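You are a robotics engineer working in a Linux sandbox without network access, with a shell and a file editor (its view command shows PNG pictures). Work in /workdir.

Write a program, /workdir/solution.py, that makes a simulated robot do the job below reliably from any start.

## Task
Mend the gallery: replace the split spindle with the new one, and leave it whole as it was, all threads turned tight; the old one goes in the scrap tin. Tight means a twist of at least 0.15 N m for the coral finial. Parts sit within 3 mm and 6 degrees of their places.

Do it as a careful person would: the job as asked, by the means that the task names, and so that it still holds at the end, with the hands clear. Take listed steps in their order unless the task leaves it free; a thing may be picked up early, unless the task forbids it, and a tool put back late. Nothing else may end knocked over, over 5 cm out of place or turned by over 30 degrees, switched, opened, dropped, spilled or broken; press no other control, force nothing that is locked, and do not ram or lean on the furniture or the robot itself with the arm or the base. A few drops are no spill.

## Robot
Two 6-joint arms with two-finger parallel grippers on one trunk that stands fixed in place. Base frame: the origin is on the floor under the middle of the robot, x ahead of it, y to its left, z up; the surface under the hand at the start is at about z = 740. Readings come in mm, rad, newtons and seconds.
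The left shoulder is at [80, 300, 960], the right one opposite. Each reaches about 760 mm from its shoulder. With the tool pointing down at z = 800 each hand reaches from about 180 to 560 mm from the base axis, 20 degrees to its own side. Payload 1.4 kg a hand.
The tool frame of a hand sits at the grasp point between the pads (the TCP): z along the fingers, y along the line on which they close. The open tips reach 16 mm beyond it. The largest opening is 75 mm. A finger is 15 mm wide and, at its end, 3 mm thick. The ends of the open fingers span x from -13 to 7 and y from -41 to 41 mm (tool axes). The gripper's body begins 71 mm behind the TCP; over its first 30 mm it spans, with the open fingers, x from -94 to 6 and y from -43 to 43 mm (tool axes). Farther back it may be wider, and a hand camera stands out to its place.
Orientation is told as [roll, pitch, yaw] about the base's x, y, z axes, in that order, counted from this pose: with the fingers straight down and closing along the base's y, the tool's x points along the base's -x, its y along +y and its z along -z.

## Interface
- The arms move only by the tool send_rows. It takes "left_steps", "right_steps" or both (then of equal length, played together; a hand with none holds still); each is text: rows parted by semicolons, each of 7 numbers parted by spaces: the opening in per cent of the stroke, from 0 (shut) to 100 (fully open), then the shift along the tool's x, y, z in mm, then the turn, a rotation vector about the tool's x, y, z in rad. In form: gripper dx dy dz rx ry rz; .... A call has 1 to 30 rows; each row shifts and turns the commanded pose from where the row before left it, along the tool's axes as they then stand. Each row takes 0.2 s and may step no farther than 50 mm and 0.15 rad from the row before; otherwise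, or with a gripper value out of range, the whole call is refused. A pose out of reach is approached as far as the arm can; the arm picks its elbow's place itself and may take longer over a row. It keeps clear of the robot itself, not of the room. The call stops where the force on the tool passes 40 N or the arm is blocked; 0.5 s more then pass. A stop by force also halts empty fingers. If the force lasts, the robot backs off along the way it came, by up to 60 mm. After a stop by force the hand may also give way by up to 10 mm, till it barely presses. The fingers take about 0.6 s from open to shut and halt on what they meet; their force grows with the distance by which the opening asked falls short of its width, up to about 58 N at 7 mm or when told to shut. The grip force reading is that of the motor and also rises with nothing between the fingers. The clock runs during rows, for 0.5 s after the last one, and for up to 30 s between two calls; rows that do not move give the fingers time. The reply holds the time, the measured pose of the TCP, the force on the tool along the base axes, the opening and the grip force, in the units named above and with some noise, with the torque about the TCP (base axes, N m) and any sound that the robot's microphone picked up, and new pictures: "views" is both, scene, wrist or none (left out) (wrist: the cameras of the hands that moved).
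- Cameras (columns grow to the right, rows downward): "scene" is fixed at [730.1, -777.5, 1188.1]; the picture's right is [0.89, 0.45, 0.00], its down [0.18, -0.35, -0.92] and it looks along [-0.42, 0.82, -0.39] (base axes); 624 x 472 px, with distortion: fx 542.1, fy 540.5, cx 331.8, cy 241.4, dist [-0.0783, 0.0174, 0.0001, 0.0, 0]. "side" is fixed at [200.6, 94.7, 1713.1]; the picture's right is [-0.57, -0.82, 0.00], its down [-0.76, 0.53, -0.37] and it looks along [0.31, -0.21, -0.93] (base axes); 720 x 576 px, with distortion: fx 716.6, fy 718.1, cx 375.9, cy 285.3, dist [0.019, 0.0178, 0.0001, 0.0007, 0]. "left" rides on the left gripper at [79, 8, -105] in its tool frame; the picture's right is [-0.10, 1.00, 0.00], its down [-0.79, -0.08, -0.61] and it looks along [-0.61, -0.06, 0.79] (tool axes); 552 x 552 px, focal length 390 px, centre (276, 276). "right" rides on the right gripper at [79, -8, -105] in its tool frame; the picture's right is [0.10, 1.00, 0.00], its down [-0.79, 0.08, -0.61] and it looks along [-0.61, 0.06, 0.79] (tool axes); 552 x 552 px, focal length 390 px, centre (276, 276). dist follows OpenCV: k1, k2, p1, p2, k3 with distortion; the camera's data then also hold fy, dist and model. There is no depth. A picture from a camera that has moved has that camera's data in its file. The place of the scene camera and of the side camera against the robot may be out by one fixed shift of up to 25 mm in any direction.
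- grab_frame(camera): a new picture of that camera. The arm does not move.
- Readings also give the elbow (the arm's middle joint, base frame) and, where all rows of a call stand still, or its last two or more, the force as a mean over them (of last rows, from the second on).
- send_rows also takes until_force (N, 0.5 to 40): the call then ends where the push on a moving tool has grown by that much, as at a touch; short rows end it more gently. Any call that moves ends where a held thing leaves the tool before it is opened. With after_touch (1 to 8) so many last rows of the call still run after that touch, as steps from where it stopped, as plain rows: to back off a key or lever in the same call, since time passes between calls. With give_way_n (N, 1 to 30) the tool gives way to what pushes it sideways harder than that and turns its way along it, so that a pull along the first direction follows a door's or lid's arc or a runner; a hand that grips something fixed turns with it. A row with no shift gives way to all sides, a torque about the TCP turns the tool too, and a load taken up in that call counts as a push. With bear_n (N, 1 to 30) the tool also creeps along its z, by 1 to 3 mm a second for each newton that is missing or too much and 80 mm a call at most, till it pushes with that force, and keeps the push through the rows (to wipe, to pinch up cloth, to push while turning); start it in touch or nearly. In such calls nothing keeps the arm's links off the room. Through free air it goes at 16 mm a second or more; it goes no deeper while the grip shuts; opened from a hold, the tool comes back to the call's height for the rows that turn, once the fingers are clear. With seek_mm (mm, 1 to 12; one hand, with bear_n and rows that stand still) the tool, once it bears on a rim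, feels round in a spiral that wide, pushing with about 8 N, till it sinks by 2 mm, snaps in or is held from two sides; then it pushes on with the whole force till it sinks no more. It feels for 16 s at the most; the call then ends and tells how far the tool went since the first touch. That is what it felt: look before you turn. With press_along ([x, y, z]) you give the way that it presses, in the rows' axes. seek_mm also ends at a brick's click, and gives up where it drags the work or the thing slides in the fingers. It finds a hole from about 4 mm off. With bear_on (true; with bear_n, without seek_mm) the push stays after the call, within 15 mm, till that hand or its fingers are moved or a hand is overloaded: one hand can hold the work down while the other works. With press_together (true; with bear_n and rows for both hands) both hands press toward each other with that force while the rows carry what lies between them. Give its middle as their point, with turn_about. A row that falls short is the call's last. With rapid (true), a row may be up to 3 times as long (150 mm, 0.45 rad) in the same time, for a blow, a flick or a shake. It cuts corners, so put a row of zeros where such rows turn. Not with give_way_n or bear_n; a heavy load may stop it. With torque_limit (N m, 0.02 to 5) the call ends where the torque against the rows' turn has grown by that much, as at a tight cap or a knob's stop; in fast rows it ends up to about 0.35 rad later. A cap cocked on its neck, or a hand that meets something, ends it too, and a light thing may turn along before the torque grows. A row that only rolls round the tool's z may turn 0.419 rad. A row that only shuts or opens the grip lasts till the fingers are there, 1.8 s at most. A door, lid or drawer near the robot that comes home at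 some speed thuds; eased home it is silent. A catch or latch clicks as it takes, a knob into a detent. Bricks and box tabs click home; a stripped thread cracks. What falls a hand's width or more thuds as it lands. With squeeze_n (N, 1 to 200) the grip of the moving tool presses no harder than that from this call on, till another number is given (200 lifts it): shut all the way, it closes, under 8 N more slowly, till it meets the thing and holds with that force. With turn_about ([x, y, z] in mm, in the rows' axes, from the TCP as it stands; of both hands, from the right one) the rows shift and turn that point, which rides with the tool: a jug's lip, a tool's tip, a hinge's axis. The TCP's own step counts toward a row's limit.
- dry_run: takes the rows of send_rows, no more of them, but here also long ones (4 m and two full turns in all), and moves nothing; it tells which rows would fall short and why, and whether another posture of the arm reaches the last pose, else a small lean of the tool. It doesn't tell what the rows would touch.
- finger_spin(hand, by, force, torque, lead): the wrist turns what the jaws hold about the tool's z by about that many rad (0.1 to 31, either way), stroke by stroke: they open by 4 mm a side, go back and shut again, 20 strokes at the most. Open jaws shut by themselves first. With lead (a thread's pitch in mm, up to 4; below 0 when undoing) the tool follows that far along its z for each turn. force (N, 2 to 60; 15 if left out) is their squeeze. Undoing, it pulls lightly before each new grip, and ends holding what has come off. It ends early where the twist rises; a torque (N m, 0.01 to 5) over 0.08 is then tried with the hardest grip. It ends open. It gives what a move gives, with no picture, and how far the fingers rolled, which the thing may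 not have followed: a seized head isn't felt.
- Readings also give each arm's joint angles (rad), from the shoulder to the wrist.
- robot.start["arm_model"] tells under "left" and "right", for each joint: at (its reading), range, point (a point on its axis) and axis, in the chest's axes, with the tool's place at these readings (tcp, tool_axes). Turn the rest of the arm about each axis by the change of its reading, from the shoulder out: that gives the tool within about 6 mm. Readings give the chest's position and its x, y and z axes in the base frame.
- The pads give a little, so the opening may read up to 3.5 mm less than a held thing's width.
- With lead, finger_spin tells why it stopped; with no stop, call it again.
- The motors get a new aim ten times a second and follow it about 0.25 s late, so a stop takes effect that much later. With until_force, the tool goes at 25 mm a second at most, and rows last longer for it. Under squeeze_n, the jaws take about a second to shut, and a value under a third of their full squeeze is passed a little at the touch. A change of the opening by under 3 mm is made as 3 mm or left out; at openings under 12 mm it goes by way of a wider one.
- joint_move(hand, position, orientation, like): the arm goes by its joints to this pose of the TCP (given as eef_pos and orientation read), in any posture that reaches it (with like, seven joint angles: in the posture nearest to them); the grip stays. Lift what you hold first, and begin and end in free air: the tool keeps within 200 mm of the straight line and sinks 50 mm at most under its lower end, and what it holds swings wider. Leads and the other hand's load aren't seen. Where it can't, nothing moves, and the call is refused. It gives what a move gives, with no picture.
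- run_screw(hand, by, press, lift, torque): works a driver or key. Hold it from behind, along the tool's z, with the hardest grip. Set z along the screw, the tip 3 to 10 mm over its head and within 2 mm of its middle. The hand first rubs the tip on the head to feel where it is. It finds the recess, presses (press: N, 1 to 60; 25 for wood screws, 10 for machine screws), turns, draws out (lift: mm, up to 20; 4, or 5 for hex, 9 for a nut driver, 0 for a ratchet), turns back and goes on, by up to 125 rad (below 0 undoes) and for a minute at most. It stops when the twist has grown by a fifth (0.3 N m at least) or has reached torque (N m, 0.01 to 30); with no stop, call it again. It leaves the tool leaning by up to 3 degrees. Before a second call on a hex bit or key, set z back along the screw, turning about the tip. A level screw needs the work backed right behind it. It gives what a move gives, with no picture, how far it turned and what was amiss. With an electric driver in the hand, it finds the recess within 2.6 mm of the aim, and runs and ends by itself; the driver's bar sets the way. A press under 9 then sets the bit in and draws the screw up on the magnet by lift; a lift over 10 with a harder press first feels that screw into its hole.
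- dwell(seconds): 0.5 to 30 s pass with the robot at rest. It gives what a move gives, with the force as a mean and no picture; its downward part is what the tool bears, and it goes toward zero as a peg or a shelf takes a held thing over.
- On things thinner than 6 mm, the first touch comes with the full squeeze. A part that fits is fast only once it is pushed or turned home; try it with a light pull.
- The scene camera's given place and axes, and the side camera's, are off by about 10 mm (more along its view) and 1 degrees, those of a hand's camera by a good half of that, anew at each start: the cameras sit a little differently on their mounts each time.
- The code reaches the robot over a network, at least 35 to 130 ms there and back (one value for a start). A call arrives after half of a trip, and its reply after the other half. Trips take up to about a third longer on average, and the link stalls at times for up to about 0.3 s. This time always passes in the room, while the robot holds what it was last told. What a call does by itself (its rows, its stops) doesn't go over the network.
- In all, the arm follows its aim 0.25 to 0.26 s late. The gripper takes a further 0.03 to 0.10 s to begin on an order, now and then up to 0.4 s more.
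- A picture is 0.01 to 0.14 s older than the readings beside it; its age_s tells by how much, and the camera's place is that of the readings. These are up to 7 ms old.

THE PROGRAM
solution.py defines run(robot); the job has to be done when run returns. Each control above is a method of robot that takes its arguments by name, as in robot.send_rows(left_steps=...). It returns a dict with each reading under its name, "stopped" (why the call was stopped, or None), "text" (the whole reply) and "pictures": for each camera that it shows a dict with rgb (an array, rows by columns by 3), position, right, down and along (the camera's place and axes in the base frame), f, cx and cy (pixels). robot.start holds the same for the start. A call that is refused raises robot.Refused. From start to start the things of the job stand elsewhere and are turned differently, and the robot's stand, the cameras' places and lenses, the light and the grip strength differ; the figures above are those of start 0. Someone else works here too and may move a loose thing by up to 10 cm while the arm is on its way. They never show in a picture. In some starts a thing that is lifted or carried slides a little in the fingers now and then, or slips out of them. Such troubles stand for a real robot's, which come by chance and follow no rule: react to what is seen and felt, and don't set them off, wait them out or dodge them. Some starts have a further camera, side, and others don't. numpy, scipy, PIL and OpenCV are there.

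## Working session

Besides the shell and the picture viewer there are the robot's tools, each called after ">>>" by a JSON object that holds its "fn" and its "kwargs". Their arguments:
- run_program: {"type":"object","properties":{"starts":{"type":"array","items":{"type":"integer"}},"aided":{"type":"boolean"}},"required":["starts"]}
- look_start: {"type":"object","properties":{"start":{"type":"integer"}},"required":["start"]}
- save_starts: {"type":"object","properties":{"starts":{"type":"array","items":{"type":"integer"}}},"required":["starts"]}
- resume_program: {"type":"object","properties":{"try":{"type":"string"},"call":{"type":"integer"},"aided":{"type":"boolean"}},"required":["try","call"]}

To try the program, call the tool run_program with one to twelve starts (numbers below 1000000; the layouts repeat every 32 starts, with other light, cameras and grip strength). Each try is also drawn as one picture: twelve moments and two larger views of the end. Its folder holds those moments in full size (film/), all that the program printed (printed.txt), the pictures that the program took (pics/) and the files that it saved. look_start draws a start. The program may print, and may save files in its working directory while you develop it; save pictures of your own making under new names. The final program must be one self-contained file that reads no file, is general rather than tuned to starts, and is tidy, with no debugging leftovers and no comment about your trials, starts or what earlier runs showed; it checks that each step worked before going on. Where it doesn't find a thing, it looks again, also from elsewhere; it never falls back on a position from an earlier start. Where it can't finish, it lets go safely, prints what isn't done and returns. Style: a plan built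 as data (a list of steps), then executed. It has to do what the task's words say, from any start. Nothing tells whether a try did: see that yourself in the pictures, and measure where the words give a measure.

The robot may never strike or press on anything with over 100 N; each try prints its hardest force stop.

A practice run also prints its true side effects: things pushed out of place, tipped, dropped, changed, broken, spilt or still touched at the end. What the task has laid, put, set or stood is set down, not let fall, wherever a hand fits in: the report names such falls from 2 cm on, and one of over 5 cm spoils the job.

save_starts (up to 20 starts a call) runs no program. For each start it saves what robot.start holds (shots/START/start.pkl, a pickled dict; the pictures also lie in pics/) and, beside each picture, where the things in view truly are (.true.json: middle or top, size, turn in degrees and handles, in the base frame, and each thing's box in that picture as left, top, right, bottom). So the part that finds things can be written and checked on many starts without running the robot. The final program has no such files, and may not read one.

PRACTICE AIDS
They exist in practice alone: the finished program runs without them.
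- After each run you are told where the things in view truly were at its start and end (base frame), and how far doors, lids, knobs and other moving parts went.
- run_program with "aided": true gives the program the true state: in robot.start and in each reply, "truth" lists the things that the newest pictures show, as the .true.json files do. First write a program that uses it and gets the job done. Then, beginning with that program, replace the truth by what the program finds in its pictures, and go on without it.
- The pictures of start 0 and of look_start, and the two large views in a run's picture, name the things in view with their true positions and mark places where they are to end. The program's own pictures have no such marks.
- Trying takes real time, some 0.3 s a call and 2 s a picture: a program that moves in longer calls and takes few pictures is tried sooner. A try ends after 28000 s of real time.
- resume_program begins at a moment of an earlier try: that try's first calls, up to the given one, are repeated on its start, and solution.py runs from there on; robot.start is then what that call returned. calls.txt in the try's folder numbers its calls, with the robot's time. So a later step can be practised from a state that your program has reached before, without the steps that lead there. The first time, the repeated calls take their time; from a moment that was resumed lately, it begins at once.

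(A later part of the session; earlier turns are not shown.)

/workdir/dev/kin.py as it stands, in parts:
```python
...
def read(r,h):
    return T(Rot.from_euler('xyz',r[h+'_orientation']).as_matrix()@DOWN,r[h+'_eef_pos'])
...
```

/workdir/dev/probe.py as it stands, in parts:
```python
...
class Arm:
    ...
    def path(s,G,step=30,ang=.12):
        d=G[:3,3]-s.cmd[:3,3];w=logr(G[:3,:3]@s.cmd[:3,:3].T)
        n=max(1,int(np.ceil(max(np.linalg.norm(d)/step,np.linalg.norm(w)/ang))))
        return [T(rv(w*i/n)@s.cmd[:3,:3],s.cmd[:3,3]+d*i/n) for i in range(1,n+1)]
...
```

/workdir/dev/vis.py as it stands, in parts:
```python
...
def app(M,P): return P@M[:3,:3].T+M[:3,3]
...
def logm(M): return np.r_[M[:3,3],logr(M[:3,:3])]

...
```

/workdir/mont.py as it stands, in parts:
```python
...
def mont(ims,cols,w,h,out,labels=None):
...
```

View /workdir/start0/pics/000_scene.png

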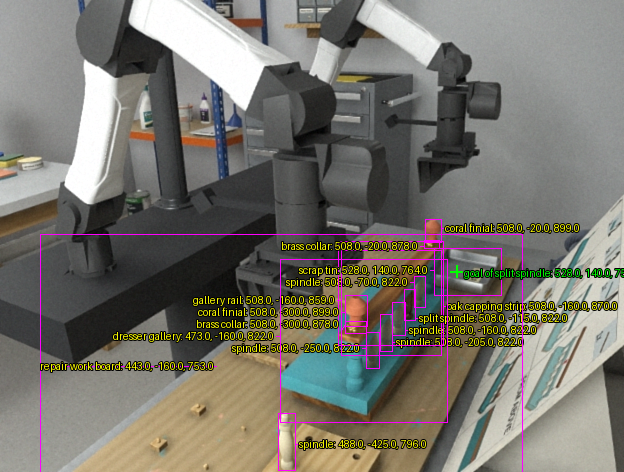

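View /workdir/start0/pics/000_side.png

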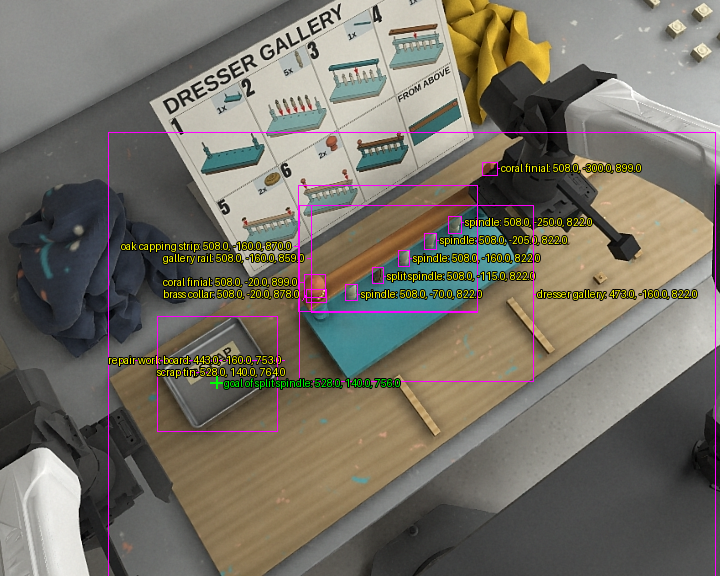

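```bash
cd /workdir; cat start0/pics/000_side.json; echo; cat shots/0/pics/*side*.true.json | head -c 5000; echo; cat lv.py mont.py pm.py; python3 -c "
import pickle
s=pickle.load(open('shots/0/start.pkl','rb'));print(s.keys());print(s['arm_model']['right'])"
```

```text
{"position": [200.6, 94.7, 1713.1], "right": [-0.572, -0.8203, 0.0], "down": [-0.7612, 0.5308, -0.3727], "along": [0.3057, -0.2132, -0.928], "f": 716.6, "cx": 375.9, "cy": 285.3, "fy": 718.1, "dist": [0.019, 0.0178, 0.0001, 0.0007, 0], "model": "radial", "age_s": 0.055}
{"time_s": 0.0, "things": [{"name": "spindle", "centre": [508.0, -70.0, 822.0], "size": [15.0, 15.0, 80.0], "yaw": -90.0, "tilt": 0, "foot_top_z": [782.0, 862.0], "box": [345, 284, 357, 300]}, {"name": "spindle", "centre": [488.0, -425.0, 796.0], "size": [15.0, 15.0, 80.0], "yaw": -90.0, "tilt": 0, "foot_top_z": [756.0, 836.0]}, {"name": "spindle", "centre": [508.0, -160.0, 822.0], "size": [15.0, 15.0, 80.0], "yaw": -90.0, "tilt": 0, "foot_top_z": [782.0, 862.0], "box": [398, 250, 409, 266]}, {"name": "spindle", "centre": [508.0, -205.0, 822.0], "size": [15.0, 15.0, 80.0], "yaw": -90.0, "tilt": 0, "foot_top_z": [782.0, 862.0], "box": [424, 233, 436, 249]}, {"name": "spindle", "centre": [508.0, -250.0, 822.0], "size": [15.0, 15.0, 80.0], "yaw": -90.0, "tilt": 0, "foot_top_z": [782.0, 862.0], "box": [448, 216, 461, 233]}, {"name": "gallery rail", "centre": [508.0, -160.0, 859.0], "size": [312.0, 22.0, 14.0], "yaw": -90.0, "tilt": 0, "foot_top_z": [852.0, 866.0], "box": [311, 205, 477, 312]}, {"name": "oak capping strip", "centre": [508.0, -160.0, 870.0], "size": [320.0, 28.0, 9.0], "yaw": -90.0, "tilt": 0, "foot_top_z": [866.0, 875.0], "box": [298, 185, 477, 311]}, {"name": "brass collar", "centre": [508.0, -20.0, 878.0], "size": [24.0, 23.0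, 7.0], "yaw": -90.0, "tilt": 0, "foot_top_z": [875.0, 882.0], "box": [306, 289, 326, 302]}, {"name": "brass collar", "centre": [508.0, -300.0, 878.0], "size": [24.0, 23.0, 7.0], "yaw": -90.0, "tilt": 0, "foot_top_z": [875.0, 882.0]}, {"name": "coral finial", "centre": [508.0, -20.0, 899.0], "size": [25.0, 25.0, 34.0], "yaw": -90.0, "tilt": 0, "foot_top_z": [882.0, 916.0], "box": [304, 274, 325, 297]}, {"name": "coral finial", "centre": [508.0, -300.0, 899.0], "size": [25.0, 25.0, 34.0], "yaw": -90.0, "tilt": 0, "foot_top_z": [882.0, 916.0], "box": [482, 162, 497, 175]}, {"name": "split spindle", "centre": [508.0, -115.0, 822.0], "size": [15.0, 15.0, 80.0], "yaw": -90.0, "tilt": 0, "foot_top_z": [782.0, 862.0], "box": [372, 267, 383, 283]}, {"name": "scrap tray", "top": [528.0, 140.0, 756.0], "size": [124.0, 104.0], "yaw": -90.0}, {"name": "repair work board", "centre": [443.0, -160.0, 753.0], "size": [860.0, 340.0, 26.0], "yaw": -90.0, "tilt": 0, "foot_top_z": [740.0, 766.0], "box": [108, 132, 715, 591]}, {"name": "dresser gallery", "centre": [473.0, -160.0, 822.0], "size": [320.0, 120.0, 140.0], "yaw": -90.0, "tilt": 0, "foot_top_z": [752.0, 892.0], "box": [299, 205, 533, 381]}, {"name": "scrap tin", "centre": [528.0, 140.0, 764.0], "size": [130.0, 110.0, 25.0], "yaw": -90.0, "tilt": 0, "foot_top_z": [752.0, 777.0], "box": [157, 316, 277, 431]}]}
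import sys,pickle
from mont import mont
L=pickle.load(open(sys.argv[1]+'/log.pkl','rb'))
idx=eval('list('+sys.argv[4]+')')
ims=[list(L[i]['r']['pictures'].values())[0]['rgb'][::-1,::-1] for i in idx]
mont(ims,int(sys.argv[2]),int(sys.argv[3]),int(sys.argv[3]),'tmp/pm.png',idx)
import sys,pickle,cv2,numpy as np
def mont(ims,cols,w,h,out,labels=None):
    rows=(len(ims)+cols-1)//cols
    M=np.zeros((rows*h,cols*w,3),np.uint8)
    for i,im in enumerate(ims):
        s=min(w/im.shape[1],h/im.shape[0])
        r=cv2.resize(im,None,fx=s,fy=s,interpolation=cv2.INTER_AREA if s<1 else cv2.INTER_CUBIC)[:h,:w]
        r=np.ascontiguousarray(r)
        if labels: cv2.putText(r,str(labels[i]),(4,16),0,0.55,(255,255,0),2)
        M[i//cols*h:i//cols*h+r.shape[0],i%cols*w:i%cols*w+r.shape[1]]=r
    cv2.imwrite(out,M[:,:,::-1])
if __name__=='__main__':
    for cam in('side','scene','right','left'):
        ims=[pickle.load(open(f'shots/{s}/start.pkl','rb'))['pictures'][cam]['rgb'] for s in range(16)]
        mont(ims,4,480,380,f'tmp/m_{cam}.png',list(range(16)))
    im=pickle.load(open(f'shots/0/start.pkl','rb'))['pictures']['side']['rgb']
    mont([im[0:300,130:530]],1,1600,1200,'tmp/leaf.png')
import sys,glob,cv2,os
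from mont import mont
run=sys.argv[1]; fs=sorted(glob.glob(f'{run}/pics/*.png'))
cols=int(sys.argv[2]);w=int(sys.argv[3])
if len(sys.argv)>4:
    idx=eval('list('+sys.argv[4]+')'); fs=[f for f in fs if int(os.path.basename(f).split('_')[0]) in idx]
mont([cv2.imread(f)[:,:,::-1] for f in fs],cols,w,w,'tmp/pm.png',[os.path.basename(f)[:-4] for f in fs])
dict_keys(['stopped', 'text', 'time', 'left_eef_pos', 'left_orientation', 'left_contact_force', 'left_ft_torque', 'left_opening', 'left_gripper_force', 'left_joint angles', 'left_elbow', 'right_eef_pos', 'right_orientation', 'right_contact_force', 'right_ft_torque', 'right_opening', 'right_gripper_force', 'right_joint angles', 'right_elbow', 'chest position', 'chest axes', 'pictures', 'arm_model'])
{'at': [-0.00349, 0.4681, 0.0, 1.62996, 1.04231, 1.57446, -0.00384], 'range': [[-2.58309, 3.01942], [-1.53589, 2.05949], [0.0, 0.0], [0.03491, 3.05433], [-1.53589, 1.53589], [0.03491, 3.10669], [-2.05949, 2.05949]], 'point': [[60.0, -300.0, -40.9], [80.0, -300.0, 0.0], [80.0, -300.0, 0.0], [199.1, -300.4, 235.6], [441.0, -301.3, 164.2], [480.6, -301.4, 90.2], [441.2, -301.4, 54.9]], 'axis': [[0.0, 0.0, 1.0], [0.0034, 1.0, 0.0], [0.0, 0.0, 0.0], [0.0034, 1.0, 0.0], [0.0034, 1.0, 0.0], [-1.0, 0.0034, -0.0013], [0.0013, -0.0037, -1.0]], 'slides': [False, False, False, False, False, False, False], 'tcp': [397.3, -301.9, -76.2], 'tool_axes': [[-1.0, -0.0004, -0.0013], [-0.0004, 1.0, -0.0037], [0.0013, -0.0037, -1.0]]}
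```

```bash
cd /workdir; python3 -c "
import pickle,numpy as np
np.set_printoptions(precision=2,suppress=True,linewidth=200)
for r in ('005_start3','005_start12'):
    R=pickle.load(open(f'runs/{r}/R.pkl','rb'))
    for i,(t,dq,dp,F) in enumerate(R):
        if t.startswith('slow') or (t.startswith('step') and (r=='005_start3' and i<30 or i%3==0)): print(t,dq,dp,F)
"; cat dev/t9.py | head -60
```

```text
slow1 [-0.27 -0.26 -0.08 -0.28 -0.12 -0.27] [ 1.5  -1.01  1.59] [1.6 0.3 0.7]
slow-1 [0.05 0.16 0.53 0.09 0.39 0.2 ] [-2.32 -0.77 -3.65] [ 0.6  0.  -0.1]
slow1 [-0.04 -0.23 -0.1  -0.29 -0.23 -0.27] [1.6  0.39 1.59] [-1.2  0.2 -0.8]
slow-1 [0.27 0.4  0.14 0.29 0.31 0.31] [-1.52  0.63 -2.85] [0.2 0.5 0.1]
step1 [ 0.23  0.03  0.05 -0.02  0.14  0.04] [-0.13  0.71 -0.38] [-0.8  0.5 -0.8]
step1 [ 0.04  0.05 -0.24 -0.   -0.02 -0.05] [0.98 0.21 1.06] [-0.3  0.   0. ]
step1 [-0.11  0.11 -0.2  -0.01 -0.15 -0.19] [ 0.91 -0.19  0.58] [0.6 0.2 1.5]
step1 [-0.06  0.02 -0.12 -0.21 -0.18 -0.2 ] [1.36 0.13 0.68] [ 0.5 -0.8  0.6]
step1 [-0.22 -0.07 -0.19 -0.07 -0.42 -0.47] [ 1.02 -0.14  1.35] [-0.5  0.1  0.2]
step1 [-0.1   0.04 -0.09 -0.13 -0.39  0.01] [0.9 0.7 0.4] [-0.5  0.2  0. ]
step1 [-0.08 -0.04 -0.22 -0.33 -0.12 -0.3 ] [ 2.29 -0.15  1.52] [ 0.5 -0.6  0.3]
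step1 [-0.08  0.09 -0.11 -0.36 -0.31 -0.36] [2.01 0.32 0.43] [ 0.4  0.  -0.7]
step1 [-0.15  0.05 -0.17 -0.28 -0.28 -0.15] [1.93 0.09 0.8 ] [0.9 0.1 0. ]
step1 [-0.03 -0.01 -0.39 -0.13 -0.22 -0.21] [2.17 0.48 2.05] [ 0.1  0.  -0.4]
step1 [-0.23 -0.16 -0.28 -0.23 -0.39 -0.4 ] [ 2.13 -0.12  2.18] [-0.1 -0.1  0.1]
step1 [-0.31 -0.3  -0.06 -0.34 -0.48 -0.53] [ 1.6  -0.31  1.69] [ 0.9 -0.4  0.2]
step-1 [-0.27  0.06  0.09 -0.03 -0.42 -0.37] [-0.27 -0.32 -0.72] [ 1.2 -0.1  0.3]
step-1 [ 0.05  0.25  0.27  0.1  -0.16 -0.17] [-1.53  0.48 -2.45] [-0.8 -0.5  0.1]
step-1 [0.15 0.31 0.32 0.19 0.01 0.04] [-2.07  0.59 -3.  ] [ 0.2  0.2 -0.2]
step-1 [0.26 0.47 0.29 0.2  0.24 0.25] [-1.89  0.62 -3.57] [-0.8  0.1 -0.3]
step-1 [0.39 0.37 0.16 0.1  0.34 0.37] [-1.01  1.05 -2.48] [ 1.4  1.1 -0.3]
step-1 [0.25 0.44 0.14 0.24 0.21 0.35] [-1.4  0.8 -2.8] [0.2 0.2 0.9]
step-1 [0.37 0.47 0.15 0.27 0.32 0.26] [-1.58  0.96 -3.05] [-0.3  0.4 -0.4]
step-1 [ 0.06  0.38 -0.01  0.43  0.05  0.18] [-1.54  0.23 -1.92] [ 1.1 -0.1  0.3]
step-1 [ 0.01  0.41  0.08  0.5  -0.02 -0.07] [-2.19  0.01 -2.62] [-0.2  0.4 -0.6]
step-1 [ 0.34  0.39 -0.01  0.52  0.36  0.24] [-1.92  0.71 -2.14] [-0.7 -0.2 -0.8]
step-1 [0.34 0.47 0.12 0.51 0.54 0.36] [-2.33  0.31 -3.18] [-0.8 -0.6 -0.9]
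step-1 [ 0.17  0.26  0.25  0.43  0.1  -0.05] [-2.62  0.43 -2.95] [ 0.3  0.1 -0.6]
slow1 [-0.33 -0.25 -0.55  0.21 -0.44 -0.25] [ 1.71 -0.92  4.66] [ 1.7 -0.1  0.6]
slow-1 [-0.02  0.86 -0.88  0.79  0.07  0.16] [ 0.34 -0.18 -2.65] [-2.9  0.  -1.3]
slow1 [-0.36  0.08 -0.83  0.19 -0.6  -0.5 ] [ 3.01 -0.42  3.76] [ 0.2 -0.1  0.4]
slow-1 [-0.08  0.73 -0.41  0.42  0.01 -0.02] [ 0.44 -0.58 -3.75] [-1.8  0.1 -0.9]
step1 [-0.18 -0.01 -0.19 -0.03 -0.19 -0.33] [ 1.25 -0.75  1.24] [ 1.7 -0.8  1.5]
step1 [-0.27 -0.13 -0.27  0.19 -0.34 -0.32] [ 0.66 -1.09  2.48] [-0.9 -1.1  0.9]
step1 [-0.32 -0.23 -0.14  0.12 -0.46 -0.63] [ 0.77 -1.27  2.59] [-0.8  0.1 -0.1]
step1 [-0.34  0.07 -0.22  0.4  -0.47 -0.54] [ 0.05 -1.51  0.59] [-0.6 -0.4  0.1]
step-1 [-0.11  0.19 -0.15  0.53 -0.21 -0.2 ] [-1.3  -0.68 -0.82] [1.2 1.4 1.3]
step-1 [0.1  0.48 0.04 0.34 0.   0.26] [-1.72  0.41 -3.99] [0.2 0.  0.6]
step-1 [-0.1   0.56 -0.07  0.65 -0.17  0.08] [-1.96 -0.76 -4.28] [-0.6 -0.5 -0.5]
step-1 [ 0.02  0.51 -0.19  0.56 -0.03  0.04] [-1.32 -0.08 -3.39] [-1.3  0.3 -0.3]
slow1 [-0.31 -0.2  -0.39  0.08 -0.37 -0.31] [ 1.3  -0.51  2.68] [0.4 0.7 0.3]
slow-1 [0.2  0.37 0.22 0.41 0.27 0.35] [-2.32  0.43 -3.24] [ 0.  -0.3  0.1]
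slow1 [-0.39 -0.44  0.09 -0.41 -0.59 -0.5 ] [ 1.2  -0.41  1.58] [-0.2  0.5  0. ]
slow-1 [-0.02  0.31  0.44  0.19  0.1  -0.07] [-2.32 -0.47 -3.94] [-0.3  0.4 -0.9]
step1 [-0.45 -0.12  0.06 -0.46 -0.49 -0.62] [ 1.61 -1.19  0.58] [-0.4 -0.2  0.7]
step1 [-0.23 -0.09  0.14 -0.45 -0.16 -0.01] [ 1.3 -0.6  0. ] [-0.9  0.6 -0.9]
step1 [-0.09 -0.12 -0.22 -0.18 -0.22  0.01] [1.63 0.29 1.7 ] [-1.1  0.   0.7]
step1 [-0.32 -0.06 -0.07 -0.22 -0.58 -0.42] [ 1.2  -0.01  0.68] [-0.1  0.2  0.3]
step-1 [-0.    0.24  0.4   0.17 -0.08  0.11] [-2.37  0.19 -3.1 ] [ 0.  -0.7 -0.2]
step-1 [-0.25  0.35  0.34  0.22 -0.38 -0.33] [-2.2 -0.4 -3.4] [ 0.2  0.5 -0.9]
step-1 [-0.29  0.17  0.25  0.34 -0.08 -0.09] [-2.29 -1.29 -2.32] [-0.4 -0.4 -0.6]
step-1 [0.04 0.4  0.04 0.56 0.11 0.25] [-2.22  0.03 -2.54] [-0.2 -0.1  0.3]
slow1 [-0.43 -0.24 -0.28 -0.05 -0.47 -0.1 ] [ 1.91 -1.51  3.46] [-0.7 -1.  -0.8]
slow-1 [-0.14  0.5   0.01  0.45 -0.28  0.18] [-1.46 -0.59 -4.14] [1.9 1.4 1. ]
slow1 [-0.29 -0.34 -0.03 -0.06 -0.4  -0.48] [ 1.01 -1.01  2.86] [ 0.8 -0.1 -0.4]
slow-1 [-0.14  0.86 -0.59  0.72 -0.17 -0.22] [ 0.04 -0.69 -3.94] [ 2.3 -0.4 -0.6]
step1 [-0.31  0.25 -0.46  0.31 -0.54 -0.18] [ 0.84 -0.76  0.64] [-0.8  0.1 -0.8]
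step1 [-0.52 -0.31  0.14 -0.05 -0.71 -0.58] [ 0.66 -2.19  2.08] [1.  0.6 0.7]
step1 [-0.38 -0.52  0.08 -0.12 -0.6  -0.46] [ 0.77 -1.27  3.89] [0.3 0.5 1.1]
step1 [-0.5  -0.19 -0.02  0.15 -0.54 -0.31] [ 0.45 -2.3   1.68] [-1.1 -0.4  0.2]
step-1 [-0.38  0.16  0.21  0.16 -0.34 -0.08] [-0.6  -2.17 -2.12] [-2.5 -0.8 -1.2]
step-1 [-0.21  0.58 -0.43  0.58 -0.41 -0.12] [-0.32 -0.59 -2.29] [1.6 0.4 0.2]
step-1 [-0.12  0.44 -0.13  0.47 -0.05  0.22] [-1.07 -0.96 -2.98] [-0.7  0.3 -0.1]
step-1 [-0.03  0.44 -0.1   0.33 -0.17  0.24] [-0.92  0.12 -2.99] [-1.   0.   0.2]
import sys,pickle
sys.path[:0]=['dev','.']
from model import *
from scipy.optimize import least_squares
np.set_printoptions(precision=2,suppress=True,linewidth=200)
D=pickle.load(open('tmp/poses.pkl','rb'))
G=T(rv([0,0,-np.pi/2]),[408,-10,0])
st=pickle.load(open('shots/3/start.pkl','rb'))
for run in('runs/004_start3','runs/004_start35'):
  for h in('right','left'):
    k=Kin(st,h);S=[(i,d) for (r,i),d in D.items() if r==run and d['h']==h and d['good']>.7]
    Q=[np.delete(d['r'][h+'_joint angles'],2) for i,d in S];Xr=[read(d['r'],h) for i,d in S];Xt=[G@inv(d['M'])@d['F'] for i,d in S]
    print(run,h,'fk vs read',np.abs([logm(inv(a)@k.fk(q))*[1,1,1,57,57,57] for a,q in zip(Xr,Q)]).max(0))
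    def tau(q):
        M,J,P=k.fk(q,True);A=J[3:].T
        ms=[(1,(P[1]+P[2])/2,1.2),(2,(P[2]+P[3])/2,1.0),(3,P[4],.45),(4,P[5],.4),(5,app(M,np.array([-44,0,-90.])),.7)]
        return np.array([sum(m*9.81e-3*A[j]@np.cross(c-P[j],[0,0,-1]) for l,c,m in ms if l>=j) for j in range(6)])
    TA=[tau(q) for q in Q]
    Ls=[np.linalg.cholesky(np.linalg.inv(np.linalg.inv(d['H']/4+1e-4*np.eye(6))+np.diag([.5,.5,.5,.002,.002,.002])**2)).T for i,d in S]
    def res(x,raw=False):
        R=[logm(inv(expm(x[18:24])@k.fk(q+x[:6]+x[6:12]*t)@expm(x[12:18]))@X) for q,t,X in zip(Q,TA,Xt)]
        if raw: return np.array(R)
        return np.r_[np.concatenate([L@r for L,r in zip(Ls,R)]),x/np.r_[[.05]*6,[.02]*6,[3]*3,[.02]*3,[2]*3,[.005]*3]]
    x=least_squares(res,np.zeros(24),x_scale=np.r_[[.01]*12,[1]*3,[.01]*3,[1]*3,[.01]*3],loss='soft_l1').x
    R=res(x,True)*[1,1,1,57,57,57]
    print(' off',np.degrees(x[:6]),'comp deg/Nm',np.degrees(x[6:12]),'tool',x[12:18]*[1,1,1,57,57,57],'base',x[18:]*[1,1,1,57,57,57]);print(' rms',R.std(0))
    if run.endswith('3') and h=='right':
        for (i,d),r,t in zip(S,R,TA): print(i,r,np.sqrt(np.diag(np.linalg.inv(d['H'])))[[0,1,2]],t)
```

```bash
cd /workdir; python3 -c "
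import pickle,numpy as np,sys
sys.path[:0]=['dev']
from model import *
np.set_printoptions(precision=3,suppress=True,linewidth=200)
L=pickle.load(open('runs/004_start3/log.pkl','rb'))
st=pickle.load(open('shots/3/start.pkl','rb'))
k=Kin(st,'right')
X=[];Y=[];Z=[]
for l in L:
    r=l['r']
    if 'right' in r.get('pictures',{}):
        p=r['pictures']['right'];g=T(Rot.from_matrix(np.c_[p['right'],p['down'],p['along']]).as_matrix(),p['position'])
        F=inv(read(r,'right'))@g; q=np.delete(r['right_joint angles'],2)
        X.append(F);Y.append(inv(k.fk(q))@g);Z.append(inv(k.fk(q))@read(r,'right'))
for A in (X,Y,Z):
  D=np.array([logm(inv(A[0])@a)*[1,1,1,57.3,57.3,57.3] for a in A]);print(D.std(0),len(D))
print(X[0]);print({a:b for a,b in p.items() if a!='rgb'});print(r['text'])
"
```

```text
[0.202 0.156 0.213 0.025 0.049 0.043] 21
[0.189 0.206 0.282 0.059 0.048 0.045] 21
[0.289 0.253 0.173 0.048 0.069 0.052] 21
[[   0.099   -0.787   -0.609   79.021]
 [   0.995    0.079    0.06    -7.735]
 [   0.001   -0.612    0.791 -104.234]
 [   0.       0.       0.       1.   ]]
{'position': array([ 283.8, -205.4, 1004.1]), 'right': array([ 0.808,  0.589, -0.003]), 'down': array([ 0.469, -0.639,  0.609]), 'along': array([ 0.357, -0.493, -0.793]), 'f': 389.9, 'cx': 276.0, 'cy': 276.0, 'age_s': 0.029}
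time: 75.8
left_eef_pos: [418.5, 289.6, 851.6]
left_orientation: [0.002, -0.183, 0.002]
left_contact_force: [-0.9, -0.2, -0.2]
left_ft_torque: [0.02, 0.0, -0.03]
left_opening: 75.1
left_gripper_force: 0.2
left_joint angles: [0.028, 0.424, 0.0, 1.817, 0.719, 1.58, 0.03]
left_elbow: [188.0, 295.9, 1201.1]
right_eef_pos: [329.4, -269.9, 899.4]
right_orientation: [-0.005, 0.004, -1.04]
right_contact_force: [1.1, -0.1, -0.1]
right_ft_torque: [-0.02, 0.0, 0.01]
right_opening: 75.1
right_gripper_force: 0.0
right_joint angles: [-0.028, 0.133, 0.0, 2.011, 1.005, 1.569, 1.012]
right_elbow: [115.0, -302.0, 1221.9]
left joints allow a turn about the tool's z of: [2.094, -2.094]
chest position: [0.0, 0.0, 960.0]
chest axes: [[1.0, 0.0, 0.0], [0.0, 1.0, 0.0], [0.0, 0.0, 1.0]]
```

```bash
cd /workdir; export OMP_NUM_THREADS=1; python3 dev/t9.py | grep -A1 " off"; cat > dev/t12.py <<'E'
import sys,pickle,json,glob
sys.path[:0]=['dev','.']
from model import *
from mont import mont
def proj(p,P):
    R=np.c_[p['right'],p['down'],p['along']];Q=(np.array(P,float)-p['position'])@R
    return cv2.projectPoints(Q,np.zeros(3),np.zeros(3),np.array([[p['f'],0,p['cx']],[0,p['fy'],p['cy']],[0,0,1]]),np.array(p['dist'],float))[0][:,0]
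def wire(im,p,x,y,z,c,M=np.eye(4)):
    V=np.array([(a,b,d) for a in x for b in y for d in z],float)
    for i in range(8):
        for k in(1,2,4):
            if i&k==0:
                xy=proj(p,app(M,np.linspace(V[i],V[i+k],12)))
                if np.abs(xy).max()<3000: cv2.polylines(im,[(xy*16).astype(np.int32)],False,c,1,cv2.LINE_AA,4)
ims=[];lab=[]
for s,cam in eval(sys.argv[1]):
    st=pickle.load(open(f'shots/{s}/start.pkl','rb'))
    if cam not in st['pictures']: continue
    p=st['pictures'][cam];im=(255*(p['rgb']/255.)**.6).astype(np.uint8)
    wire(im,p,(-60,140),(-420,420),(800,850),(255,0,0))
    for h in('left','right'):
        M=read(st,h)
        wire(im,p,(-94,6),(-43,43),(-101,-71),(0,255,0),M);wire(im,p,(74,84),(-5,5),(-110,-100),(255,255,0),M)
        wire(im,p,(59,61),(300*(1 if h=='left' else -1),)*2,(850,920),(255,255,0))
    ims.append(im);lab.append(f'{s}{cam}')
mont(ims,3,620,480,'tmp/pm.png',lab)
E
python3 dev/t12.py "[(0,'scene'),(1,'scene'),(3,'scene'),(7,'scene'),(3,'side'),(5,'side')]"
```

```text
 off [ 0.28 -0.26  0.33 -5.43  0.33 -1.3 ] comp deg/Nm [-0.    0.05 -0.03  0.2   0.84 -0.  ] tool [-0.71 -0.01 -0.91  0.2  -0.52 -0.19] base [-8.12  3.99  0.07  0.08 -0.77 -0.21]
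 rms [0.86 0.82 1.14 0.12 0.18 0.17]
--
 off [-0.79  0.5  -0.13  1.88 -2.06 -3.85] comp deg/Nm [0.   0.02 0.09 0.22 3.06 0.  ] tool [-0.22  0.03  0.21  0.18 -0.58  0.38] base [21.74  0.32 -0.68 -0.03 -0.84 -0.27]
 rms [0.33 0.49 0.38 0.08 0.05 0.09]
--
 off [ 0.25 -0.31  0.05 -5.41  0.33 -1.43] comp deg/Nm [ 0.    0.06  0.01  0.19  0.73 -0.  ] tool [-0.67  0.06 -1.06  0.04 -0.39 -0.21] base [-9.48  3.26 -0.12  0.04 -0.71 -0.21]
 rms [0.6  1.04 1.04 0.15 0.16 0.17]
--
 off [-0.79 -0.18  0.11  1.85 -2.06 -3.75] comp deg/Nm [-0.    0.06  0.04  0.62  2.01  0.  ] tool [ 0.36  0.29  1.12 -0.03 -0.39  0.35] base [19.81  0.65 -1.1   0.02 -0.72 -0.25]
 rms [2.39 0.33 0.48 0.08 0.11 0.13]
```

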